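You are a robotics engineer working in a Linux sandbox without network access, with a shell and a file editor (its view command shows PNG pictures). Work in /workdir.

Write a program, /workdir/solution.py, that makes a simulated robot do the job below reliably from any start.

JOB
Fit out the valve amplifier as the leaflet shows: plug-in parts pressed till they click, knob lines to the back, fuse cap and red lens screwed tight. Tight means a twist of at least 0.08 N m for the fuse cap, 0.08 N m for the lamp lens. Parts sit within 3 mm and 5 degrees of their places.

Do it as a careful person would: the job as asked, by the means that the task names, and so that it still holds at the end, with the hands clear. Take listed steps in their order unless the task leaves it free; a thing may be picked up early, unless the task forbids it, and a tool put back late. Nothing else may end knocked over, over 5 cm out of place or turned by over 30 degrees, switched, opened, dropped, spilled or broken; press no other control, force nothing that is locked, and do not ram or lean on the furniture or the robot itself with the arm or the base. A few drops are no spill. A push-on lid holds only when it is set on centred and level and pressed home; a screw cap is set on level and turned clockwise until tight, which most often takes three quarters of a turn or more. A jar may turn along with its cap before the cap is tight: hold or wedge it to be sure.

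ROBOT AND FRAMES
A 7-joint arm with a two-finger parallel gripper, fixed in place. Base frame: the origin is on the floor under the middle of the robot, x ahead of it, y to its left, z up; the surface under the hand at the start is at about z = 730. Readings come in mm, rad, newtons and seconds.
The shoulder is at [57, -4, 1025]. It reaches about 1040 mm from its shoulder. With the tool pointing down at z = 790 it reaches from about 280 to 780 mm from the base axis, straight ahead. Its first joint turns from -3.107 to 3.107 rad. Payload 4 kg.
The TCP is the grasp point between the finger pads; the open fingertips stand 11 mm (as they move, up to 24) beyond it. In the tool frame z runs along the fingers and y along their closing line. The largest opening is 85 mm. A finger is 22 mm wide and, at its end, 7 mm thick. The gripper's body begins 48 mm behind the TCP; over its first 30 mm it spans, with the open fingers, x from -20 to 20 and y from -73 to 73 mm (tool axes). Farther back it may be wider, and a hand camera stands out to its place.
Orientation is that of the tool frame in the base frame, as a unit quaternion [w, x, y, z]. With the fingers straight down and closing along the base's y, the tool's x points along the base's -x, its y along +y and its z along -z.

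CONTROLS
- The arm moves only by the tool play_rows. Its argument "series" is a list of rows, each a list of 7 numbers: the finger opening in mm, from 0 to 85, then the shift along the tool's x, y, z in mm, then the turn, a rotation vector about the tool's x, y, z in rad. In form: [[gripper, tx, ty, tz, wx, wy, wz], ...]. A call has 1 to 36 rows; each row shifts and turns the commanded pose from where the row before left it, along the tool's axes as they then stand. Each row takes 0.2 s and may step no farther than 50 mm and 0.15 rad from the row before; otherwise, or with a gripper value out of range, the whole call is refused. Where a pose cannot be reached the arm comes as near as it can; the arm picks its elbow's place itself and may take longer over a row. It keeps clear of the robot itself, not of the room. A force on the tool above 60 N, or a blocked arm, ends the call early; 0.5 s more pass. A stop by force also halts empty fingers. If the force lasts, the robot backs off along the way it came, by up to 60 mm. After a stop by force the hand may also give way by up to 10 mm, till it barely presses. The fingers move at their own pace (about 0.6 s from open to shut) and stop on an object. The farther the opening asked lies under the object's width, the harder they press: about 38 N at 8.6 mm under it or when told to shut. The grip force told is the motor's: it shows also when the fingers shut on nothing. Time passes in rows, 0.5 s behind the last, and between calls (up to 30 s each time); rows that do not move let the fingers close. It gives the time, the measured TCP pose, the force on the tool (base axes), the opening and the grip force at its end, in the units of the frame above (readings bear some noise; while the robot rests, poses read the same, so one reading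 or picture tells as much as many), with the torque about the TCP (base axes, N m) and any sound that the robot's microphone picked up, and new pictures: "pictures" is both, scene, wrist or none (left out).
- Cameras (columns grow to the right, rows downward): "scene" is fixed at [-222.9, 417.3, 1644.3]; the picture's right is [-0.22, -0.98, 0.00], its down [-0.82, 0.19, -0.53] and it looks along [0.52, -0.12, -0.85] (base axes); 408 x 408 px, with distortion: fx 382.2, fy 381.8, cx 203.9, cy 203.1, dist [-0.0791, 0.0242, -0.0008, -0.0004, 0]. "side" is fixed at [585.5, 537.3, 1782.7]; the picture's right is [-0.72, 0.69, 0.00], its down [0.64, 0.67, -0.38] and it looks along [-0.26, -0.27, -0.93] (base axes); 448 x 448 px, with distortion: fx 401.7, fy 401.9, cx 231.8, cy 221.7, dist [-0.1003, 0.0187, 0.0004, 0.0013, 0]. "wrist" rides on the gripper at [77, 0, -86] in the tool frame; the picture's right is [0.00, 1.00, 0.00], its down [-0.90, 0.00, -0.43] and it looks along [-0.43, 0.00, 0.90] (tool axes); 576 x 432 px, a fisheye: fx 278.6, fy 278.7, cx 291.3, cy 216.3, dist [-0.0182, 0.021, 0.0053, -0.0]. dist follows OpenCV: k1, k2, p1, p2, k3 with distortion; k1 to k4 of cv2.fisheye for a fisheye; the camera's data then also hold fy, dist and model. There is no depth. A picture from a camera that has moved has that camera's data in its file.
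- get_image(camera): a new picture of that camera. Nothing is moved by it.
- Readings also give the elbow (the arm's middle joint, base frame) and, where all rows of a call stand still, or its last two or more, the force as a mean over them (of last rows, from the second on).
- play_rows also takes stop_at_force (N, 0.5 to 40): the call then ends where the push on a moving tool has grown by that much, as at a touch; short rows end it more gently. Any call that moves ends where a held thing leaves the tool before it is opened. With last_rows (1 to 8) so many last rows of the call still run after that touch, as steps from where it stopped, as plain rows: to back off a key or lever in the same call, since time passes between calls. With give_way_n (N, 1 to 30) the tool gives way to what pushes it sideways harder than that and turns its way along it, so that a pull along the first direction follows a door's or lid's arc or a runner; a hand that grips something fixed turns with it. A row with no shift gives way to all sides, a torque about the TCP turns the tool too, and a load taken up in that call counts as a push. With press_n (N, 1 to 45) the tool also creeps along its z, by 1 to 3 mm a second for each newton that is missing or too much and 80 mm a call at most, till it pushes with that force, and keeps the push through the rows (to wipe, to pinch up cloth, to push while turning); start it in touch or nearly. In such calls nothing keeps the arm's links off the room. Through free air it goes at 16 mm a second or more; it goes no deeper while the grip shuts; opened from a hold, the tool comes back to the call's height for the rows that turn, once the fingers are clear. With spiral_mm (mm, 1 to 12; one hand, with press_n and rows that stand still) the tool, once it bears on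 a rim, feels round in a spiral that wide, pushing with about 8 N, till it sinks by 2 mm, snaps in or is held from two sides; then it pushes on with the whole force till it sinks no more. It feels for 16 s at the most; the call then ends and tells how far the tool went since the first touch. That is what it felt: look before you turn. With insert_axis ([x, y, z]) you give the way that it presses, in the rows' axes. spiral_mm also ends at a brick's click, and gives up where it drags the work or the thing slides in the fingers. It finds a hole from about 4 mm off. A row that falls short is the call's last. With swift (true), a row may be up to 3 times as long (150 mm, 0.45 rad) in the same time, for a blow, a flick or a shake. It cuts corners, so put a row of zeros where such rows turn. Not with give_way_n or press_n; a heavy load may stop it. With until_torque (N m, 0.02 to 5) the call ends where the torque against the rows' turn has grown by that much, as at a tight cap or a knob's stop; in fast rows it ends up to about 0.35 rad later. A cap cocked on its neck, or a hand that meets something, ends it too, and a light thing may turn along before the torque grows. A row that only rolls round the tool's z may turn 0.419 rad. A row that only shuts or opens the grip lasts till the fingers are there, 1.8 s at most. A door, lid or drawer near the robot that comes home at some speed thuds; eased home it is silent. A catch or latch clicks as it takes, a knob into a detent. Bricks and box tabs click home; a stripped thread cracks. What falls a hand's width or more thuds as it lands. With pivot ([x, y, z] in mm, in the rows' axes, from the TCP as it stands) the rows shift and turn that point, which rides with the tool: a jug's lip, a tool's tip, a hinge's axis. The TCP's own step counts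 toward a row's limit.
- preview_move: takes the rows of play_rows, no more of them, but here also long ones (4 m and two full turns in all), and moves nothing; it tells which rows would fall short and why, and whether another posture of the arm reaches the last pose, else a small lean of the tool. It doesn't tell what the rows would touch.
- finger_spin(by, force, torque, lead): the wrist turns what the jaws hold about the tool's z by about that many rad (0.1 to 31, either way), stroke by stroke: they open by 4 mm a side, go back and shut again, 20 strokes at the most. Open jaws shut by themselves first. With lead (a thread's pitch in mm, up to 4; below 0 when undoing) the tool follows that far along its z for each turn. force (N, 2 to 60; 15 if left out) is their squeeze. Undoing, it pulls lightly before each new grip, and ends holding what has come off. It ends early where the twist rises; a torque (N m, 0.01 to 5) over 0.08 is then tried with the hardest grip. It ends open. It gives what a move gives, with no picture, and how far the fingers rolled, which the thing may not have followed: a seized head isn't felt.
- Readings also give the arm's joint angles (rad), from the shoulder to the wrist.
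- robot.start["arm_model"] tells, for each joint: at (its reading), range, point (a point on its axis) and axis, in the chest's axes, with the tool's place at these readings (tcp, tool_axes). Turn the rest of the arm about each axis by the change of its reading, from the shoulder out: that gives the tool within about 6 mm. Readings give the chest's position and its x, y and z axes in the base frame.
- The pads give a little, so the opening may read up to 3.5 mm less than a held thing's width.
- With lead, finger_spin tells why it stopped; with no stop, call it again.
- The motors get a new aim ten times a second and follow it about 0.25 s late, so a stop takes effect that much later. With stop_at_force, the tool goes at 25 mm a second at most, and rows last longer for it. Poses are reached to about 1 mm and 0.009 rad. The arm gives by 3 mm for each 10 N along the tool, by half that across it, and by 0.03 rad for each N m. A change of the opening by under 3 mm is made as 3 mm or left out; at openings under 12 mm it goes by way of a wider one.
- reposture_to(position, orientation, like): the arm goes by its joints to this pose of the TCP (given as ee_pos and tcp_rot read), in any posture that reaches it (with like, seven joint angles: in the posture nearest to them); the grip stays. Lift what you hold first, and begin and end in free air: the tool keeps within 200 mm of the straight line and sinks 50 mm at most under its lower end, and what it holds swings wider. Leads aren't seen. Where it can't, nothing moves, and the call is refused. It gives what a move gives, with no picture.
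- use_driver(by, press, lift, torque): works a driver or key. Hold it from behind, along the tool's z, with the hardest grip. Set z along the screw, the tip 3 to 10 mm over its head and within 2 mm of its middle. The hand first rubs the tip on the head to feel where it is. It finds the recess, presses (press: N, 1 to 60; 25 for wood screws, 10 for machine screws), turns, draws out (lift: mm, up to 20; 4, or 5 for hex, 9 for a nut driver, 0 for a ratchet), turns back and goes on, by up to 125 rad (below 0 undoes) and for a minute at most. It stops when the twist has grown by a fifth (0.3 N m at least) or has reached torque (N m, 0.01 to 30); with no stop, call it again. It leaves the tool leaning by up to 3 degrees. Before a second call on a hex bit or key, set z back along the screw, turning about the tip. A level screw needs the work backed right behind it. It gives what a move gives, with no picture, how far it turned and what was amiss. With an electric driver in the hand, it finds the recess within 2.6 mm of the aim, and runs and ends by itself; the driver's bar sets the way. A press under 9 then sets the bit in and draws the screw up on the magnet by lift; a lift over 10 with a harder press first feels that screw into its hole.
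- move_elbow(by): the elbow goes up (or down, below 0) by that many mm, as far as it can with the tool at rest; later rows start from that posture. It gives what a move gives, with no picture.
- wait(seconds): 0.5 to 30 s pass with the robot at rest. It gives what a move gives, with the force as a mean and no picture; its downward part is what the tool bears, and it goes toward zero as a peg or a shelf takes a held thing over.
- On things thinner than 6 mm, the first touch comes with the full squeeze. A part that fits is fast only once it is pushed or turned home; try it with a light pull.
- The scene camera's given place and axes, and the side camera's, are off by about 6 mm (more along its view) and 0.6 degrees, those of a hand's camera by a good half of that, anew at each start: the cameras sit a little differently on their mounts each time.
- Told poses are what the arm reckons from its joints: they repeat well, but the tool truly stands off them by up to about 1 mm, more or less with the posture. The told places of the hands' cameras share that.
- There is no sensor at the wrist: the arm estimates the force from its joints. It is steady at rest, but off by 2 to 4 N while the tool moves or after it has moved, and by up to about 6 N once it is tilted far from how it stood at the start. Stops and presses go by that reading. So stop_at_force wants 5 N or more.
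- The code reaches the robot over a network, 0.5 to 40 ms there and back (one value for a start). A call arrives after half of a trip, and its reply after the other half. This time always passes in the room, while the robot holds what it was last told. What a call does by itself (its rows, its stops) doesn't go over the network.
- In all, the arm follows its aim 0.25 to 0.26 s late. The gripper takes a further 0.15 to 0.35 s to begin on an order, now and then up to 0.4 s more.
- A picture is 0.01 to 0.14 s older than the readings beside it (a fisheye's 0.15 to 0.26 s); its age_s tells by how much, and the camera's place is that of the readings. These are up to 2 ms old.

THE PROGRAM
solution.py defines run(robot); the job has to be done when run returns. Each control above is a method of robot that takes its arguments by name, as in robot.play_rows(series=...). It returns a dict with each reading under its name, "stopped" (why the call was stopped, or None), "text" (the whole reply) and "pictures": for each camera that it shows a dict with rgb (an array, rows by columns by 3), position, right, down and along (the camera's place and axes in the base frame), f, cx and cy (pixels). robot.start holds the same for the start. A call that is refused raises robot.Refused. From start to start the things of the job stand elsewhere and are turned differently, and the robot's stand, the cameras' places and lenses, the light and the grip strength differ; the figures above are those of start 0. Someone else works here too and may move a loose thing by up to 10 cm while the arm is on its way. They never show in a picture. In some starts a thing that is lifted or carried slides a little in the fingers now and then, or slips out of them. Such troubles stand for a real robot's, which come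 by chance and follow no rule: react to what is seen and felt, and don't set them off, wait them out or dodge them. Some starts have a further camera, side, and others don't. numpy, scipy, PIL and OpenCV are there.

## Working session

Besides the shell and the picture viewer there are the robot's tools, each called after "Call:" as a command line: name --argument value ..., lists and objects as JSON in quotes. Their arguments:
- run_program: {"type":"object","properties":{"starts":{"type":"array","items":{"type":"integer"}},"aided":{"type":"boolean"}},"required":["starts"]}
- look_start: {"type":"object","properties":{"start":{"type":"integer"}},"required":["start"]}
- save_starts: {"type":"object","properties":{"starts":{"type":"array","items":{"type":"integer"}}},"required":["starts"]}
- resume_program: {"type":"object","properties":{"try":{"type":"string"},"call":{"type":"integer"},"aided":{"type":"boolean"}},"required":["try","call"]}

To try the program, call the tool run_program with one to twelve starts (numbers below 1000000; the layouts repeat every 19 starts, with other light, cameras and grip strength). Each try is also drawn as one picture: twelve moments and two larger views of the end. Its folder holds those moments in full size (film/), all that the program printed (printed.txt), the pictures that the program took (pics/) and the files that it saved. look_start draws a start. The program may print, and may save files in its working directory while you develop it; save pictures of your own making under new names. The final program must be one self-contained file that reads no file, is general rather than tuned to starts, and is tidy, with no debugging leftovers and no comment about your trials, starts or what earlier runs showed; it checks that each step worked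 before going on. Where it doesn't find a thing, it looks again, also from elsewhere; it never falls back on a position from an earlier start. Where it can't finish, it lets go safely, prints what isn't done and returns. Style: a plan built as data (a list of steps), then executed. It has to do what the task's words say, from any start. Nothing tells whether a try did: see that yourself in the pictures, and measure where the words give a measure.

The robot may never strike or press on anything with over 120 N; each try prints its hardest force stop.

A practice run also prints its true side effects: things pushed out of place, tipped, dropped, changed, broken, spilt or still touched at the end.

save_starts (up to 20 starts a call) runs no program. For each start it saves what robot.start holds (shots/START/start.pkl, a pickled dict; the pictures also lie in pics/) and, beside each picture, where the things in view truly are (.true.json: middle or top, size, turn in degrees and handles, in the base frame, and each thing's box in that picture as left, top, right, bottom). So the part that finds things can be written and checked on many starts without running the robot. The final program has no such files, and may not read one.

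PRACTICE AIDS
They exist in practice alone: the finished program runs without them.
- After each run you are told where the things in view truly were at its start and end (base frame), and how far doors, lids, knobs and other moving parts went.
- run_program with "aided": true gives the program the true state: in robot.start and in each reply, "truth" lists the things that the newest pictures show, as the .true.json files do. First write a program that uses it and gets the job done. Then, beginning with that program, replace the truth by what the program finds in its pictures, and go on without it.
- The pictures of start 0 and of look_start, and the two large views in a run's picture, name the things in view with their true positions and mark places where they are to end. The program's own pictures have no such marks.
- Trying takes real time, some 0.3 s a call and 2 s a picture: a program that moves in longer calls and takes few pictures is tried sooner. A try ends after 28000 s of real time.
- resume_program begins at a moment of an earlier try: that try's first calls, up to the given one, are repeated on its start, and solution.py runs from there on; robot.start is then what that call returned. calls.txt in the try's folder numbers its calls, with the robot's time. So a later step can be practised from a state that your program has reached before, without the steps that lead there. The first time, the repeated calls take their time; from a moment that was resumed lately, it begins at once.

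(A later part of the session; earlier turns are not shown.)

```bash
cd /workdir && ls && wc -l src/*.py dev/*.py
```

```text
data
dev
pics
runs
shots
solution.py
src
start0
v
  137 src/00_model.py
   62 src/10_parts.py
  309 src/20_arm.py
  191 src/30_camera.py
   48 src/35_look.py
  346 src/40_find.py
   52 dev/base.py
   34 dev/camlib.py
   23 dev/e1.py
   12 dev/e2.py
   29 dev/e3.py
   53 dev/e4.py
   48 dev/e5.py
   12 dev/e6.py
   52 dev/fit0.py
   30 dev/k4.py
   84 dev/kin.py
   38 dev/lib.py
   18 dev/show.py
   22 dev/survey_run.py
   25 dev/tfind.py
   10 dev/truth.py
 1635 total
```

```bash
cd /workdir && cat src/00_model.py src/10_parts.py
```

```text
"""Fits out the valve amplifier: finds the kit and its loose parts with the cameras, then sets each part
in its place in the leaflet's order, checking every step.

Lengths are in mm. Unless said otherwise, places are in the kit's frame: the origin is under the middle
of the chassis, x runs to its right, y to its back and z up from the floor."""
import functools
import itertools
import math
from dataclasses import dataclass, field, replace

import cv2
import numpy as np
from scipy.optimize import least_squares, minimize
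from scipy.spatial import cKDTree
from scipy.spatial.transform import Rotation

UP = np.array([0.0, 0.0, 1.0])

# ---------------------------------------------------------------- the kit

TABLE_TOP, MAT_TOP, RACK_TOP, CHASSIS_TOP = 730.0, 742.0, 755.0, 793.0
BLOCKS = {  # x from, to, y from, to, z from, to
    'table': (-620, 1500, -222, 580, 690, TABLE_TOP),
    'mat': (-380, 380, -200, 333, TABLE_TOP, MAT_TOP),
    'rack': (-360, -210, -165, 95, MAT_TOP, RACK_TOP),
    'chassis': (-160, 160, -95, 95, MAT_TOP, CHASSIS_TOP),
    'left core': (-153, -87, 50, 74, CHASSIS_TOP, 849),
    'left bells': (-147, -93, 40, 84, CHASSIS_TOP, 845),
    'right core': (95, 149, 50, 74, CHASSIS_TOP, 843),
    'right bells': (101, 143, 41, 83, CHASSIS_TOP, 839),
    'leaflet foot': (-208, 208, 138, 333, MAT_TOP, 745),
}
BLOCK_LO, BLOCK_HI = (np.array(list(BLOCKS.values()), float)[:, i::2] for i in (0, 1))
LEAFLET_FOOT, LEAFLET_NORMAL, LEAFLET_HALF, LEAFLET_TOP = np.array([0, 138, 743.0]), np.array([0, -0.872, 0.489]), 208, 1007
OTHER_THINGS = ((590, 1500, -222, 900, 730, 800), (-620, 1500, 420, 1200, 730, 900))


@dataclass(frozen=True)
class Socket:
    """A round fixture on the chassis: its middle, the height of its rim, its outer and inner radius."""
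    x: float
    y: float
    rim: float
    outer: float
    inner: float = 0.0


CLAMPS = [Socket(x, 62, 805, 21, 18.3) for x in (-52, 0)]
RECTIFIER_SOCKET = Socket(56, 62, 804.6, 16.9, 10.3)
POWER_SOCKETS = [Socket(x, 2, 804.6, 16.9, 10.3) for x in (32, 88)]
SMALL_SOCKETS = [Socket(x, 2, 802, 11.9, 7.0) for x in (-128, -78, -28)]
SHAFTS = [Socket(x, -60, 808, 3) for x in (-128, -78, -28, 22, 72)]
LAMP_HOLDER = Socket(132, -68, 803.5, 7.7, 5.2)
FUSE_HOLDER = Socket(138, -12, 813, 6.7, 3.7)
WHITE_SOCKETS = SMALL_SOCKETS + POWER_SOCKETS + [RECTIFIER_SOCKET]
SOCKETS = CLAMPS + WHITE_SOCKETS + SHAFTS + [LAMP_HOLDER, FUSE_HOLDER]
RACK_HOLES = [(-230, -80, 7.2), (-285, -80, 7.2), (-340, -80, 7.2), (-245, -10, 10.7), (-330, -10, 10.7),
              (-288, 63, 10.7), (-250, -143, 5.15), (-325, -143, 3.7)]


# ---------------------------------------------------------------- geometry

def unit(v):
    v = np.asarray(v, float)
    return v / (np.linalg.norm(v, axis=-1, keepdims=True) + 1e-12)


def turn(vector):
    """The rotation matrix of a rotation vector."""
    return Rotation.from_rotvec(vector).as_matrix()


def heading(azimuth, tilt=math.pi / 2):
    """The unit vector at this azimuth that is tilted so far from straight up."""
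    return np.array([math.cos(azimuth) * math.sin(tilt), math.sin(azimuth) * math.sin(tilt), math.cos(tilt)])


def angle_between(a, b):
    return math.acos(np.clip(unit(a) @ unit(b), -1, 1))


def wrap(angle):
    return (angle + math.pi) % (2 * math.pi) - math.pi


def across(axis):
    """Two unit vectors at right angles to the axis; the first is the one that points upward most."""
    hint = UP if abs(axis[2]) < 0.999 else np.array([1.0, 0.0, 0.0])
    first = unit(hint - axis * (hint @ axis))
    return first, np.cross(axis, first)


@dataclass(frozen=True)
class Pose:
    """A frame: its origin p and its axes, the columns of R."""
    p: np.ndarray
    R: np.ndarray

    def __matmul__(self, other):
        return Pose(self.p + self.R @ other.p, self.R @ other.R)

    def inverse(self):
        return Pose(-self.R.T @ self.p, self.R.T)

    def apply(self, points):
        return np.asarray(points, float) @ self.R.T + self.p

    def shifted(self, by):
        return Pose(self.p + by, self.R)

    def raised(self, by):
        return self.shifted(UP * by)


def floor_height(points):
    """The height of the highest fixed surface under each point."""
    xy = np.asarray(points, float)[..., None, :2]
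    over = np.all((xy >= BLOCK_LO[:, :2]) & (xy <= BLOCK_HI[:, :2]), axis=-1)
    return np.where(over, BLOCK_HI[:, 2], 0.0).max(axis=-1)


def first_surface(origin, points):
    """For the rays from the origin through the points: how far along they first meet the fixed kit (1 is at the
    point), and the number of the block that they meet (that of the blocks' count for the leaflet, -1 for none)."""
    d = np.asarray(points, float) - origin
    d = np.where(np.abs(d) < 1e-9, 1e-9, d)
    reach, which = np.full(d.shape[:-1], np.inf), np.full(d.shape[:-1], -1)
    for i, (lo, hi) in enumerate(zip(BLOCK_LO, BLOCK_HI)):
        a, b = (lo - origin) / d, (hi - origin) / d
        enter, leave = np.minimum(a, b).max(axis=-1), np.maximum(a, b).min(axis=-1)
        hit = (enter <= leave) & (enter > 0) & (enter < reach)
        reach, which = np.where(hit, enter, reach), np.where(hit, i, which)
    t = ((LEAFLET_FOOT - origin) @ LEAFLET_NORMAL) / (d @ LEAFLET_NORMAL + 1e-9)
    x, z = origin[0] + t * d[..., 0], origin[2] + t * d[..., 2]
    hit = (t > 0) & (t < reach) & (np.abs(x) < LEAFLET_HALF) & (z > MAT_TOP) & (z < LEAFLET_TOP)
    return np.where(hit, t, reach), np.where(hit, len(BLOCKS), which)


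# ---------------------------------------------------------------- the parts

@dataclass(frozen=True, eq=False)
class Kind:
    """A kind of part. All are round; heights h count along the axis from the bottom end."""
    name: str
    length: float
    rest: tuple     # when it lies: the axis' angle from straight up in degrees, and the height of its middle
    key: str        # a material that always shows
    drums: tuple    # (from h, to h, radius): cylinders that enclose it
    skin: tuple     # (material, h, r, h, r, ...): lines that, spun about the axis, give its look


CAPACITOR = Kind('capacitor', 55, (90, 17.5), 'blue', ((0, 55, 17.5),), (
    ('blue', 0, 0, 0, 17.5, 46.2, 17.5), ('stripe', 46.2, 17.5, 48, 17.5), ('blue', 48, 17.5, 55, 17.5, 55, 15.5),
    ('mirror', 55, 15.5, 55, 0)))
RECTIFIER = Kind('rectifier valve', 110, (85, 20), 'brown',
                 ((0, 11, 10), (11, 44, 16.7), (44, 54, 19), (54, 82, 21.5), (82, 98, 17.5), (98, 110, 12)), (
    ('pins', 0, 0, 0, 10, 11, 10), ('brown', 11, 0, 11, 16.5, 33, 16.5, 33, 0), ('glass', 33, 14.5, 67, 21.5, 80, 20, 98, 13),
    ('plate', 45, 0, 45, 9, 85, 9, 85, 0), ('getter', 98, 13, 110, 6, 110, 0)))
POWER_VALVE = Kind('power valve', 93, (92, 16), 'black', ((0, 11, 10), (11, 35, 16.5), (35, 86, 15), (86, 93, 12)), (
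    ('pins', 0, 0, 0, 10, 11, 10), ('black', 11, 0, 11, 16.5, 35, 16.5, 35, 0), ('glass', 35, 15, 84, 15),
    ('plate', 44, 0, 44, 8.5, 76, 8.5, 76, 0), ('getter', 82, 14.5, 84, 14.5, 93, 7.5, 93, 0)))
SMALL_VALVE = Kind('small valve', 55, (90, 10.6), 'plate', ((0, 7, 6.2), (7, 50, 10.8), (50, 57, 8)), (
    ('pins', 0, 0, 0, 6.2, 7, 6.2), ('glass', 7, 0, 7, 10.8, 47, 10.8), ('plate', 19, 0, 19, 6, 41, 6, 41, 0),
    ('getter', 46, 10.3, 47, 10.3, 55, 5.5, 55, 0)))
SHIELD = Kind('valve shield', 64, (90, 14), 'metal', ((0, 64, 14),), (
    ('metal', 0, 13, 0, 14, 64, 14), ('mirror', 64, 14, 64, 7), ('hollow', 0, 12.6, 63, 12.6, 63, 0)))
LAMP = Kind('pilot lamp', 25, (95, 6), 'brass', ((0, 9, 4.6), (9, 11, 6.3), (11, 25, 5.5)), (
    ('brass', 0, 0, 0, 4.5, 9, 4.5, 9, 6.3, 11, 6.3, 11, 0), ('frosted', 11, 5.5, 21, 5.5, 24, 3.5, 25, 0)))
FUSE = Kind('fuse', 32, (90, 3.1), 'metal', ((0, 32, 3.1),), (
    ('metal', 0, 0, 0, 3.1, 6, 3.1), ('glass', 6, 2.9, 26, 2.9), ('metal', 26, 3.1, 32, 3.1, 32, 0)))
LENS = Kind('lamp lens', 30, (90, 11.5), 'red', ((0, 26, 11.5), (26, 30, 9)), (
    ('red', 0, 8.5, 0, 11.5, 22, 11.5, 27, 8.5, 30, 3, 30, 0), ('dark red', 0, 8.3, 21, 8.3, 21, 0)))
FUSE_CAP = Kind('fuse cap', 22, (90, 11), 'black', ((0, 22, 11.1),), (
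    ('black', 0, 7.5, 0, 11, 22, 11, 22, 0), ('hollow', 0, 7.3, 19, 7.3, 19, 0)))
KNOB = Kind('control knob', 19, (100, 11.3), 'black', ((0, 3, 13), (3, 19, 10)), (
    ('black', 0, 3.5, 0, 13, 3, 13, 3, 10, 19, 10, 19, 0), ('hollow', 0, 3.3, 12, 3.3, 12, 0)))


@dataclass(frozen=True, eq=False)
class Part:
    """A part where it is thought to be: its middle, and its axis from bottom to top."""
    kind: Kind
    middle: np.ndarray
    axis: np.ndarray
    score: float = 0.0

    def at(self, h):
        return self.middle + (h - self.kind.length / 2) * self.axis

    def moved(self, pose):
        return replace(self, middle=pose.apply(self.middle), axis=pose.R @ self.axis)

    def balls(self):
        """Points all over its outside."""
        a, b = across(self.axis)
        ring = np.array([a * math.cos(t) + b * math.sin(t) for t in np.arange(12) * math.pi / 6])
        return balls([self.at(h) + r * ring for lo, hi, r in self.kind.drums
                      for h in np.linspace(lo, hi, 2 + int((hi - lo) / 8))], 0)
```

```bash
cd /workdir && cat src/20_arm.py src/35_look.py
```

```text
# ---------------------------------------------------------------- the arm's shape and reach

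SHOULDER = np.array([60.0, 0.0, 1024.8])
UPPER_ARM, FOREARM, HAND = 420.8, 314.3, 309.5
JOINT_LO = np.array([-3.054, -2.199, -3.054, 0.035, -3.054, -2.042, -3.054])
JOINT_HI = np.array([3.054, 2.199, 3.054, 2.531, 3.054, 2.042, 3.054])
SWIVELS = np.radians(np.arange(-64, 65, 8))
WIDEST = 85.0
CAMERA_MOUNT = Pose(np.array([77.0, 0.0, -86.0]),
                    np.column_stack([[0, 1, 0], unit([-0.9034, 0, -0.429]), unit([-0.429, 0, 0.9034])]))


def about_z(a):
    c, s, o = np.cos(a), np.sin(a), np.zeros_like(a)
    return np.stack([c, -s, o, s, c, o, o, o, o + 1], -1).reshape(np.shape(a) + (3, 3))


def about_y(a):
    c, s, o = np.cos(a), np.sin(a), np.zeros_like(a)
    return np.stack([c, o, s, o, o + 1, o, -s, o, c], -1).reshape(np.shape(a) + (3, 3))


def forward(q):
    """The TCP, the tool's axes, the elbow and the wrist, in the base frame, for rows of joint angles."""
    q = np.asarray(q, float)
    upper = about_z(q[..., 0]) @ about_y(q[..., 1])
    fore = upper @ about_z(-q[..., 2]) @ about_y(q[..., 3])
    tool = fore @ about_z(-q[..., 4]) @ about_y(q[..., 5]) @ about_z(math.pi - q[..., 6])
    elbow = SHOULDER + UPPER_ARM * upper[..., 2]
    wrist = elbow + FOREARM * fore[..., 2]
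    return wrist + HAND * tool[..., 2], tool, elbow, wrist


def postures(pose):
    """All postures for a tool pose in the base frame, always in the same order, and how awkward each is
    (infinitely so beyond a joint's range)."""
    wrist = pose.p - HAND * pose.R[:, 2] - SHOULDER
    d = np.linalg.norm(wrist)
    count = 4 * len(SWIVELS)
    if not UPPER_ARM - FOREARM < d < UPPER_ARM + FOREARM - 2:
        return np.zeros((count, 7)), np.full(count, np.inf)
    along = (UPPER_ARM ** 2 - FOREARM ** 2 + d * d) / (2 * d)
    up, side = across(wrist / d)
    elbow = along * wrist / d + math.sqrt(UPPER_ARM ** 2 - along ** 2) * (
        np.outer(np.cos(SWIVELS), up) + np.outer(np.sin(SWIVELS), side))
    elbow = np.tile(elbow, (4, 1))
    lean, flip = np.repeat([1, 1, -1, -1], len(SWIVELS)), np.repeat([1, -1, 1, -1], len(SWIVELS))
    q1 = np.arctan2(lean * elbow[:, 1], lean * elbow[:, 0])
    q2 = lean * np.arccos(np.clip(elbow[:, 2] / UPPER_ARM, -1, 1))
    upper = about_z(q1) @ about_y(q2)
    fore = np.einsum('nji,nj->ni', upper, (wrist - elbow) / FOREARM)
    q3, q4 = -np.arctan2(fore[:, 1], fore[:, 0]), np.arccos(np.clip(fore[:, 2], -1, 1))
    m = (upper @ about_z(-q3) @ about_y(q4)).transpose(0, 2, 1) @ pose.R @ np.diag([-1.0, -1.0, 1.0])
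    q5, q7 = -np.arctan2(flip * m[:, 1, 2], flip * m[:, 0, 2]), -np.arctan2(flip * m[:, 2, 1], -flip * m[:, 2, 0])
    q6 = flip * np.arccos(np.clip(m[:, 2, 2], -1, 1))
    q = np.column_stack([q1, q2, q3, q4, q5, q6, q7])
    room = np.minimum(q - JOINT_LO, JOINT_HI - q) / [1, 1, 1, 0.4, 1, 0.6, 1]
    room = room.min(axis=1)
    cost = (0.6 * np.abs(np.tile(SWIVELS, 4)) + 0.3 * np.abs(q3) + 0.1 * np.abs(q5) + 4 * np.maximum(0, 0.5 - room)
            + 3 * np.maximum(0, 0.25 - np.abs(q6)))
    return q, np.where((room > 0.15) & (np.abs(q3) < 1.7), cost, np.inf)


def finger_tip(gap):
    """How far the fingertips stand beyond the TCP at this opening."""
    return math.sqrt(57.5 ** 2 - (gap / 2 - 5.5) ** 2) - 33


def box_skin(lo, hi, step):
    grid = np.stack(np.meshgrid(*[np.linspace(a, b, math.ceil((b - a) / step) + 1) for a, b in zip(lo, hi)]), -1)
    grid = grid.reshape(-1, 3)
    return grid[np.any(np.isclose(grid, lo) | np.isclose(grid, hi), axis=1)]


def balls(points, radius):
    points = np.asarray(points, float).reshape(-1, 3)
    return np.column_stack([points, np.full(len(points), float(radius))])


@functools.lru_cache(maxsize=None)
def hand_pieces(gap):
    """The hand at this opening, as convex pieces that are sets of balls (x, y, z, radius) in the tool frame."""
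    tip, half = finger_tip(gap), gap / 2
    pieces = []
    for side in (1, -1):
        finger, knuckle = [], []
        for depth in (0, 3, 7, 11, 15, 20, 25, 31, 37, 42, 47, 54):
            thick = np.interp(depth, [0, 7, 13, 37, 42, 47], [7.5, 10, 13, 14.5, 22, 31])
            width = 11 if depth < 40 else 13.5
            rim = box_skin([-width, half, 0], [width, half + thick, 1], 4.5)
            rim = rim[rim[:, 2] == 0]
            if depth:
                rim = rim[(np.abs(rim[:, 0]) == width) | (rim[:, 1] == half) | np.isclose(rim[:, 1], half + thick)]
            (finger if depth < 40 else knuckle).append(rim + [0, 0, tip - depth])
        bend = [np.interp(gap, [0, 40, 85], values) for values in ([51, 57, 62], [-62, -75, -85])]
        links = [([half + 25, tip - 52], bend, (-6, 6), 10), (bend, [32, -92], (-6, 6), 10),
                 ([half + 9, tip - 46], [15, -85], (-13, 0, 13), 7.5)]
        new = [balls(np.vstack(finger), 0), balls(np.vstack(knuckle), 1)]
        for a, b, xs, radius in links:
            new.append(balls([[x, *yz] for x in xs for yz in np.linspace(a, b, 6)], radius))
        pieces += [piece * [1, side, 1, 1] for piece in new]
    for lo, hi in (((-19.5, -40, -100), (19.5, 40, -68)), ((-19.5, -25, -68), (19.5, 25, -48)),
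                   ((-53, -16, -117), (-31, 16, -80)), ((37, -13, -115), (95, 13, -80)), ((37, -45, -162), (76, 45, -140))):
        pieces.append(balls(box_skin(lo, hi, 13), 4))
    ring = np.linspace(0, 2 * math.pi, 16, endpoint=False)
    pieces.append(balls(np.column_stack([33 * np.cos(ring), 33 * np.sin(ring), np.full(16, -98)]), 9))
    pieces.append(balls([[0, 0, z] for z in range(-130, -231, -20)], 46))
    pieces.append(balls([[0, 0, z] for z in range(-250, -311, -20)], 65))
    return pieces


@functools.lru_cache(maxsize=None)
def hand_balls(gap, coarse=False):
    """The whole hand as one set of balls; the coarse set has fewer and larger ones."""
    fine = np.vstack(hand_pieces(gap))
    if not coarse:
        return fine
    _, cell = np.unique(np.floor(fine[:, :3] / 18), axis=0, return_inverse=True)
    merged = []
    for i in range(cell.max() + 1):
        group = fine[cell.ravel() == i]
        middle = (group[:, :3].min(axis=0) + group[:, :3].max(axis=0)) / 2
        merged.append([*middle, (np.linalg.norm(group[:, :3] - middle, axis=1) + group[:, 3]).max()])
    return np.array(merged)


class Obstacles:
    """The fixed kit and a set of parts, to measure clearances against."""

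    def __init__(self, parts=(), boxes=()):
        boxes = np.array(list(BLOCKS.values()) + list(OTHER_THINGS) + list(boxes), float)
        self.lo, self.hi = boxes[:, 0::2], boxes[:, 1::2]
        drums = [[s.x, s.y, CHASSIS_TOP, *UP, s.rim - CHASSIS_TOP, s.outer] for s in SOCKETS]
        drums += [[s.x, s.y, CHASSIS_TOP, *UP, 3, s.outer + 3.5] for s in SMALL_SOCKETS + SHAFTS + [LAMP_HOLDER]]
        for part in parts:
            drums += [[*part.at(a), *part.axis, b - a, r] for a, b, r in part.kind.drums]
        self.drums = np.array(drums, float)

    def clearance(self, spheres, enough=30.0):
        """The least distance of the balls from any obstacle, or `enough` if that is less."""
        p, r = spheres[:, :3], spheres[:, 3]
        behind = np.maximum.reduce([(p - LEAFLET_FOOT) @ LEAFLET_NORMAL, np.abs(p[:, 0]) - LEAFLET_HALF,
                                    p[:, 2] - LEAFLET_TOP])
        least = min(enough, (behind - r).min())
        low = p[:, 2] - r < 910 + enough
        p, r = p[low], r[low]
        if not len(p):
            return least
        lo, hi = (p - r[:, None]).min(axis=0) - enough, (p + r[:, None]).max(axis=0) + enough
        near = np.all((self.lo < hi) & (self.hi > lo), axis=1)
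        if near.any():
            d = np.maximum(self.lo[near, None] - p, p - self.hi[near, None])
            d = np.sqrt((np.maximum(d, 0) ** 2).sum(axis=-1)) + np.minimum(d.max(axis=-1), 0)
            least = min(least, (d - r).min())
        start, axis, length, radius = self.drums[:, :3], self.drums[:, 3:6], self.drums[:, 6], self.drums[:, 7]
        end = start + axis * length[:, None]
        near = np.all((np.minimum(start, end) - radius[:, None] < hi) & (np.maximum(start, end) + radius[:, None] > lo), axis=1)
        if near.any():
            start, axis, length, radius = start[near], axis[near], length[near, None], radius[near, None]
            h = axis @ p.T - (axis * start).sum(axis=1)[:, None]
            square = (p * p).sum(axis=1) - 2 * start @ p.T + (start * start).sum(axis=1)[:, None]
            a, b = np.sqrt(np.maximum(square - h * h, 0)) - radius, np.maximum(-h, h - length)
            d = np.hypot(np.maximum(a, 0), np.maximum(b, 0)) + np.minimum(np.maximum(a, b), 0)
            least = min(least, (d - r).min())
        return least


def placed(spheres, pose):
    return np.column_stack([pose.apply(spheres[:, :3]), spheres[:, 3]])


# ---------------------------------------------------------------- moving the arm

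class Trouble(Exception):
    """A move or a step did not go as planned."""


class Arm:
    """Moves the tool in the kit's frame and keeps the newest readings."""

    def __init__(self, robot):
        self.robot = robot
        self.kit = Pose(np.zeros(3), np.eye(3))
        self.reading = robot.start
        self.opening = WIDEST
        self.random = np.random.default_rng(0)

    @property
    def pose(self):
        w, x, y, z = self.reading['tcp_rot']
        return self.kit.inverse() @ Pose(np.array(self.reading['ee_pos'], float), Rotation.from_quat([x, y, z, w]).as_matrix())

    @property
    def joints(self):
        return np.array(self.reading['joint angles'], float)

    @property
    def gap(self):
        return float(self.reading['finger_gap'])

    @property
    def shoulder(self):
        return self.kit.inverse().apply(SHOULDER)

    def call(self, name, **arguments):
        try:
            self.reading = getattr(self.robot, name)(**arguments)
        except self.robot.Refused as refusal:
            raise Trouble(f'{name} was refused: {refusal}') from refusal
        return self.reading

    def posture(self, poses, near=None):
        """The easiest posture for the first pose from which the arm passes smoothly through the others, and its
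        cost; None and infinity if there is none."""
        first, cost = postures(self.kit @ poses[0])
        last = first
        for pose in poses[1:]:
            if not np.isfinite(cost).any():
                break
            q, more = postures(self.kit @ pose)
            cost = np.where(np.abs(q - last).max(axis=1) < 0.9, np.maximum(cost, more), np.inf)
            last = q
        if not np.isfinite(cost).any():
            return None, math.inf
        best = np.argmin(cost if near is None else cost + 0.12 * np.abs(first - near).sum(axis=1))
        return first[best], float(cost[best])

    def pose_at(self, q):
        return self.kit.inverse() @ Pose(*forward(q)[:2])

    def body_clearance(self, q, obstacles, load, enough):
        """The clearance of forearm, hand and load (balls in the tool frame) over rows of joint angles."""
        tcp, tool, elbow, wrist = forward(q)
        hand = np.vstack([hand_balls(round(self.gap), coarse=True), *load])
        points = np.einsum('nij,mj->nmi', tool, hand[:, :3]) + tcp[:, None]
        forearm = elbow[:, None] + (wrist - elbow)[:, None] * np.linspace(0, 1, 6)[:, None]
        column = np.hypot(points[..., 0] - SHOULDER[0], points[..., 1]) - hand[:, 3] - 80
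        points = self.kit.inverse().apply(np.concatenate([points, forearm], axis=1))
        radii = np.tile(np.append(hand[:, 3], np.full(6, 65.0)), len(q))
        return min(column.min(), obstacles.clearance(np.column_stack([points.reshape(-1, 3), radii]), enough))

    def route(self, goal, obstacles, load, margin):
        """Postures that lead to the goal along straight lines in joint space, clear of the obstacles. A load
        is kept over the table."""
        start = self.joints
        margin = min(margin, *(self.body_clearance(q[None], obstacles, load, margin) - 1 for q in (start, goal)))
        ends = [self.pose_at(start), self.pose_at(goal)]
        front = min(-175, ends[0].p[1], ends[1].p[1]) - 12

        def free(a, b):
            q = np.linspace(a, b, 2 + int(np.abs(b - a) @ [40, 40, 30, 35, 20, 20, 8] / 1.2))
            if load and self.kit.inverse().apply(forward(q)[0])[:, 1].min() < front:
                return False
            return all(self.body_clearance(q[i:i + 12], obstacles, load, margin + 1) >= margin for i in range(0, len(q), 12))

        def between(share, rise):
            q = start + share * (goal - start)
            aim = ends[0].p + share * (ends[1].p - ends[0].p) + [0, self.random.uniform(-0.5, 0.1) * rise, rise]
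            options, cost = postures(Pose(self.kit.apply(aim), forward(q)[1]))
            return options[np.argmin(np.abs(options - q).sum(axis=1) + cost)] if np.isfinite(cost).any() else q

        if free(start, goal):
            return [goal]
        for attempt in range(150):
            rise = self.random.uniform(0, 30 + 4 * min(attempt, 60))
            count = 1 + attempt % 3
            shares = [self.random.uniform(0.2, 0.8)] if count == 1 else np.linspace(0, 1, count) * 0.9 + self.random.uniform(0, 0.1)
            way = [start, *(between(share, rise) for share in shares), goal]
            if all(free(a, b) for a, b in zip(way, way[1:])):
                return way[1:]
        return None

    def travel(self, pose, posture, obstacles, load=(), margin=14.0):
        """Goes through free air, by the joints, to the pose in the given posture."""
        way = self.route(posture, obstacles, load, margin)
        if way is None:
            raise Trouble('there is no free way')
        while way:
            tcp = forward(np.linspace(self.joints, way[0], 21))[0]
            sag = min(tcp[0, 2], tcp[-1, 2]) - tcp[:, 2].min()
            if sag > 30 or np.linalg.norm(tcp - np.linspace(tcp[0], tcp[-1], 21), axis=1).max() > 140:
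                way.insert(0, (self.joints + way[0]) / 2)
            q = way.pop(0)
            target = Pose(*forward(q)[:2]) if way else self.kit @ pose
            x, y, z, w = Rotation.from_matrix(target.R).as_quat().tolist()
            self.call('reposture_to', position=target.p.tolist(), orientation=[w, x, y, z], like=q.tolist())
            if self.reading['stopped'] or np.linalg.norm(self.reading['ee_pos'] - target.p) > 5:
                raise Trouble(f'the arm stopped on its way: {self.reading["stopped"]}')

    def rows_to(self, pose, step, swing=0.12):
        now = self.pose
        shift, spin = pose.p - now.p, Rotation.from_matrix(now.R.T @ pose.R).as_rotvec()
        n = max(1, math.ceil(np.linalg.norm(shift) / step), math.ceil(np.linalg.norm(spin) / swing))
        return [[self.opening, *((now.R @ turn(spin * i / n)).T @ shift / n).tolist(), *(spin / n).tolist()] for i in range(n)]

    def slide(self, pose, step=20.0, **options):
        """Goes straight to the pose; returns why it stopped early, or None."""
        rows = self.rows_to(pose, step)
        for i in range(0, len(rows), 36):
            if self.call('play_rows', series=rows[i:i + 36], **options)['stopped']:
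                return self.reading['stopped']
        return 'it fell short' if np.linalg.norm(self.pose.p - pose.p) > 4 else None

    def grip(self, opening):
        self.opening = float(np.clip(opening, 0, WIDEST))
        self.call('play_rows', series=[[self.opening, 0, 0, 0, 0, 0, 0]])
        return self.gap


# ---------------------------------------------------------------- looking

def looking_at(target, distance, azimuth, tilt, roll, lift=0.2):
    """The tool pose that sees the target from this distance and direction, `lift` rad above the picture's middle,
    with the picture's top toward the azimuth `roll`."""
    sight = -heading(azimuth, tilt)
    top = unit(heading(roll) - sight * (sight @ heading(roll)))
    along, down = sight * math.cos(lift) - top * math.sin(lift), -top * math.cos(lift) - sight * math.sin(lift)
    return Pose(target - distance * sight, np.column_stack([np.cross(down, along), down, along])) @ CAMERA_MOUNT.inverse()


class Eyes:
    """Takes pictures with the hand's camera."""

    def __init__(self, arm):
        self.arm = arm
        self.mount_error = None

    def snap(self):
        picture = self.arm.robot.get_image(camera='wrist')['pictures']['wrist']
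        return View(picture, self.arm.kit, self.mount_error, self.arm.gap)

    def look(self, target, distance, obstacles, slant=(0.0, 0.0), roll=0.0, lift=0.2):
        """A view of the target from about this distance, or the nearest one that the arm can take. The slant is the
        horizontal part of the direction from the target to the camera; the roll counts from the arm's outward line."""
        arm = self.arm
        target = np.asarray(target, float)
        outward = math.atan2(*(target - arm.shoulder)[1::-1])
        slants = [np.asarray(slant) + size * heading(outward + a)[:2]
                  for size in (0, 0.15, 0.3, 0.45, 0.6, 0.8) for a in (np.arange(8) * math.pi / 4 if size else [0])]
        options = sorted(((np.linalg.norm(s - slant) + (farther - 1) * 1.5 + abs(rolled) * 0.15, *s, farther, rolled)
                          for s in slants if np.linalg.norm(s) < 0.9
                          for farther in (1, 1.15, 1.3, 1.5) for rolled in (0, 0.6, -0.6, 1.2, -1.2)))
        hand, tried = hand_balls(round(arm.gap), coarse=True), 0
        for _, sx, sy, farther, rolled in options:
            pose = looking_at(target, distance * farther, math.atan2(sy, sx), math.asin(math.hypot(sx, sy)), outward + roll + rolled, lift)
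            posture, cost = arm.posture([pose], arm.joints)
            if cost < 2 and obstacles.clearance(placed(hand, pose)) > 15:
                try:
                    arm.travel(pose, posture, obstacles)
                    return self.snap()
                except Trouble:
                    tried += 1
                    if tried > 3:
                        break
        raise Trouble('that place cannot be looked at')
```

```bash
cd /workdir && cat src/30_camera.py
```

```text
# ---------------------------------------------------------------- cameras

class View:
    """One picture and its camera, placed in the kit's frame."""

    def __init__(self, picture, kit, mount_error=None, gap=None):
        self.picture, self.gap = picture, gap
        self.rgb = np.asarray(picture['rgb'], np.float32)
        self.focal = np.array([picture['f'], picture.get('fy', picture['f'])])
        self.middle = np.array([picture['cx'], picture['cy']])
        self.k = np.append(np.asarray(picture.get('dist', ()), float), np.zeros(5))
        self.fisheye = picture.get('model') == 'fisheye'
        u, _, vt = np.linalg.svd(np.column_stack([picture['right'], picture['down'], picture['along']]))
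        self.told = Pose(np.array(picture['position'], float), u @ vt)
        self.place(kit, mount_error)

    def place(self, kit, mount_error=None):
        self.mount_error = mount_error or Pose(np.zeros(3), np.eye(3))
        self.pose = kit.inverse() @ self.told @ self.mount_error
        self.eye = self.pose.p

    def _lens(self, t):
        t2 = t * t
        return 1 + t2 * (self.k[0] + t2 * (self.k[1] + t2 * (self.k[2] + t2 * self.k[3])))

    def project(self, points):
        return self.project_own((np.asarray(points, float) - self.eye) @ self.pose.R)

    def project_own(self, q):
        """The pixels of points that are given in the camera's own axes."""
        if self.fisheye:
            r = np.hypot(q[..., 0], q[..., 1]) + 1e-9
            t = np.minimum(np.arctan2(r, q[..., 2]), 1.5)
            return q[..., :2] * (t * self._lens(t) / r)[..., None] * self.focal + self.middle
        m = q[..., :2] / np.maximum(q[..., 2:], 1e-6)
        r2 = np.minimum((m * m).sum(axis=-1, keepdims=True), 1.0)
        return m * (1 + r2 * (self.k[0] + r2 * self.k[1])) * self.focal + self.middle

    def rays(self, pixels):
        """The directions in which a fisheye sees these pixels."""
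        m = (np.asarray(pixels, float) - self.middle) / self.focal
        d = np.linalg.norm(m, axis=-1) + 1e-9
        t = d
        for _ in range(5):
            t = d / self._lens(t)
        return np.concatenate([m * (np.sin(t) / d)[..., None], np.cos(t)[..., None]], axis=-1) @ self.pose.R.T

    def free(self):
        """1 at the pixels that show the room, 0 at those outside the lens or hidden by the hand."""
        mask = np.zeros(self.rgb.shape[:2], np.uint8)
        cv2.circle(mask, np.rint(self.middle).astype(int).tolist(), int(1.04 * self.focal[0]) if self.fisheye else 9999, 1, -1)
        if self.gap is not None:
            to_camera = (CAMERA_MOUNT @ self.mount_error).inverse()
            corners = np.vstack([np.eye(3), -np.eye(3)])
            for piece in hand_pieces(round(self.gap))[:12]:
                skin = piece[:, None, :3] + corners * (0.8 * piece[:, None, 3:] + 1.2)
                hull = cv2.convexHull(self.project_own(to_camera.apply(skin.reshape(-1, 3))).astype(np.int32))
                cv2.fillConvexPoly(mask, hull, 0)
        return mask.astype(np.float32)


def sample(image, pixels):
    """The image's values at pixels of any array shape; 0 outside of it."""
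    flat = np.asarray(pixels, np.float32).reshape(-1, 2)
    padded = np.zeros((math.ceil(max(len(flat), 1) / 1024) * 1024, 2), np.float32)
    padded[:len(flat)] = flat
    values = cv2.remap(image, padded.reshape(-1, 1024, 2), None, cv2.INTER_LINEAR)
    return values.reshape(len(padded), -1)[:len(flat)].reshape(np.shape(pixels)[:-1] + image.shape[2:])


def grid(xs, ys, z):
    x, y = np.meshgrid(xs, ys)
    return np.stack([x, y, np.full(x.shape, float(z))], axis=-1)


def kit_pose(x, y, yaw, z=0.0):
    return Pose(np.array([x, y, z], float), turn(UP * yaw))


def locate_kit(pictures):
    """Finds the kit by the shape of its green mat. Returns its pose in the base frame and how well it fits."""
    views = [View(picture, kit_pose(0, 0, 0)) for picture in pictures]
    greens = []
    for view in views:
        r, g, b = np.moveaxis(cv2.GaussianBlur(view.rgb, (0, 0), 1), -1, 0)
        green = np.clip(((g - np.maximum(r, b)) / (g + 10) - 0.03) / 0.08, 0, 1)
        greens.append((2 * green - 1) * view.free)

    def expected(view, kit, points):
        _, which = first_surface(kit.inverse().apply(view.eye), points)
        return np.where(which == 1, 1.0, -1.0) * (np.abs(points[..., 0]) < 450) * (np.abs(points[..., 1] - 66) < 330)

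    def fit(values, points, labels):
        kit = kit_pose(values[0], values[1], values[2] / 400)
        return sum((sample(green, view.project(kit.apply(points))) * label).mean()
                   for view, green, label in zip(views, greens, labels)) / len(views)

    span, reach = np.arange(-1700.0, 1701, 10), np.arange(-600.0, 601, 10)
    plans = [sample(green, view.project(grid(span, span, MAT_TOP))) for view, green in zip(views, greens)]
    blurred = cv2.blur(np.maximum(sum(plans), 0), (61, 61))
    row, column = np.unravel_index(blurred.argmax(), blurred.shape)
    trials = []
    for yaw in np.radians(np.arange(0, 360, 5)):
        kit = kit_pose(span[column], span[row], yaw)
        points = grid(reach, reach, MAT_TOP) @ kit.R
        score = sum(cv2.matchTemplate(plan, (expected(view, kit, points) + 0.3 * (np.abs(expected(view, kit, points)))).astype(np.float32), cv2.TM_CCORR)
                    for view, plan in zip(views, plans))
        _, top, _, (x, y) = cv2.minMaxLoc(score)
        trials.append((top, span[x] + 600, span[y] + 600, yaw * 400))
    values = np.array(max(trials)[1:])
    points = grid(np.arange(-447, 450, 6), np.arange(-261, 396, 6), MAT_TOP)
    for size in (15, 5):
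        kit = kit_pose(values[0], values[1], values[2] / 400)
        labels = [expected(view, kit, points) for view in views]
        result = minimize(lambda v: -fit(v, points, labels), values, method='Nelder-Mead',
                          options={'initial_simplex': np.vstack([values, values + size * np.eye(3)]), 'xatol': 0.3})
        values = result.x
    return kit_pose(values[0], values[1], values[2] / 400), -result.fun


def ring_points(socket, radius, count=32):
    a = np.arange(count) * 2 * math.pi / count
    outward = np.column_stack([np.cos(a), np.sin(a), np.zeros(count)])
    return [socket.x, socket.y, socket.rim] + radius * outward, outward


def match_rings(view, reach):
    """The shift and turn of the chassis, within reach, that lays the white sockets best on the picture."""
    points, signs = [], []
    for s in WHITE_SOCKETS:
        for radius, sign in ((s.inner - 2.5, -1), ((s.inner + s.outer) / 2, 2), (s.outer + 2.5, -1)):
            points.append(ring_points(s, radius, 16)[0])
            signs += [sign] * 16
    points, blue = np.vstack(points), np.log(cv2.GaussianBlur(view.rgb[..., 2], (0, 0), 0.8) + 20)
    shifts = grid(*[np.arange(-reach, reach + 0.1, 1.0)] * 2, 0).reshape(-1, 3)
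    best = []
    for yaw in np.radians(np.arange(-3, 3.1, 0.5) * reach / 25):
        pixels = view.project(points @ turn(UP * yaw).T + shifts[:, None])
        seen = sample(view.free, pixels).reshape(len(shifts), -1, 48).min(axis=2)
        score = ((sample(blue, pixels) * signs).reshape(len(shifts), -1, 48).mean(axis=2).clip(-0.1, 0.25) * seen).sum(axis=1)
        best.append((score.max(), *shifts[score.argmax(), :2], yaw))
    return kit_pose(*max(best)[1:]), max(best)[0]


def ring_edges(view, guess, reach):
    """The edges of the white sockets near where `guess` moves them: model points, their pixels, and the edges'
    normals in the picture, scaled to give mm."""
    rings = [(*ring_points(s, radius), np.full(32, sign)) for s in WHITE_SOCKETS for radius, sign in ((s.inner, 1), (s.outer, -1))]
    points, outward, sign = (np.concatenate(column) for column in zip(*rings))
    offsets = np.linspace(-reach - 1, reach + 1, 25)
    pixels = view.project(guess.apply(points[:, None] + outward[:, None] * offsets[:, None]))
    profile = cv2.GaussianBlur(sample(view.rgb[..., 2], pixels), (7, 1), 1.3)
    slope = np.gradient(profile, offsets, axis=1) * sign[:, None] / (profile.mean(axis=1, keepdims=True) + 20)
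    rows, k = np.arange(len(points)), slope[:, 3:-3].argmax(axis=1) + 3
    before, peak, after = slope[rows, k - 1], slope[rows, k], slope[rows, k + 1]
    fraction = np.clip(0.5 * (before - after) / (before - 2 * peak + after - 1e-9), -1, 1)
    step = pixels[rows, k + 1] - pixels[rows, k]
    tangent = unit(view.project(guess.apply(points + np.cross(UP, outward))) - view.project(guess.apply(points)))
    normal = tangent[:, ::-1] * [1, -1] * (np.linalg.norm(points - view.eye, axis=1) / view.focal[0])[:, None]
    good = (peak > 0.06) & (peak >= np.maximum(before, after)) & (sample(view.free, pixels).min(axis=1) > 0.99)
    return points[good], (pixels[rows, k] + fraction[:, None] * step)[good], normal[good]


def calibrate(views, kit):
    """From several views of the white sockets: the kit's pose, the error of the hand camera's mount, and the
    share of the sockets' edges that agree with both."""
    def unpack(v):
        return kit @ kit_pose(v[0], v[1], v[2] / 200, v[3]), Pose(v[4:7], turn(v[7:] / 200))

    def misfit(v, edges):
        for view in views:
            view.place(*unpack(v))
        return np.concatenate([((view.project(p) - pixels) * normal).sum(axis=1) for view, (p, pixels, normal) in zip(views, edges)])

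    def residuals(v, edges, scale):
        r = misfit(v, edges) / scale
        return np.concatenate([np.sign(r) * np.sqrt(np.log1p(r * r)) / 5, v / [20, 20, 20, 0.3, 3, 3, 3, 1.2, 1.2, 1.2]])

    for view in views:
        view.place(kit)
    edges = [ring_edges(view, match_rings(view, 12)[0], 1.8) for view in views]
    values = np.zeros(10)
    for scale in (4.0, 0.8, 0.35, 0.3):
        values = least_squares(residuals, values, args=(edges, scale), max_nfev=15).x
        agree = (np.abs(misfit(values, edges)) < 0.5).sum() / (len(views) * len(WHITE_SOCKETS) * 64)
        if scale < 1:
            edges = [ring_edges(view, kit_pose(0, 0, 0), 1.0) for view in views]
    return *unpack(values), agree
```

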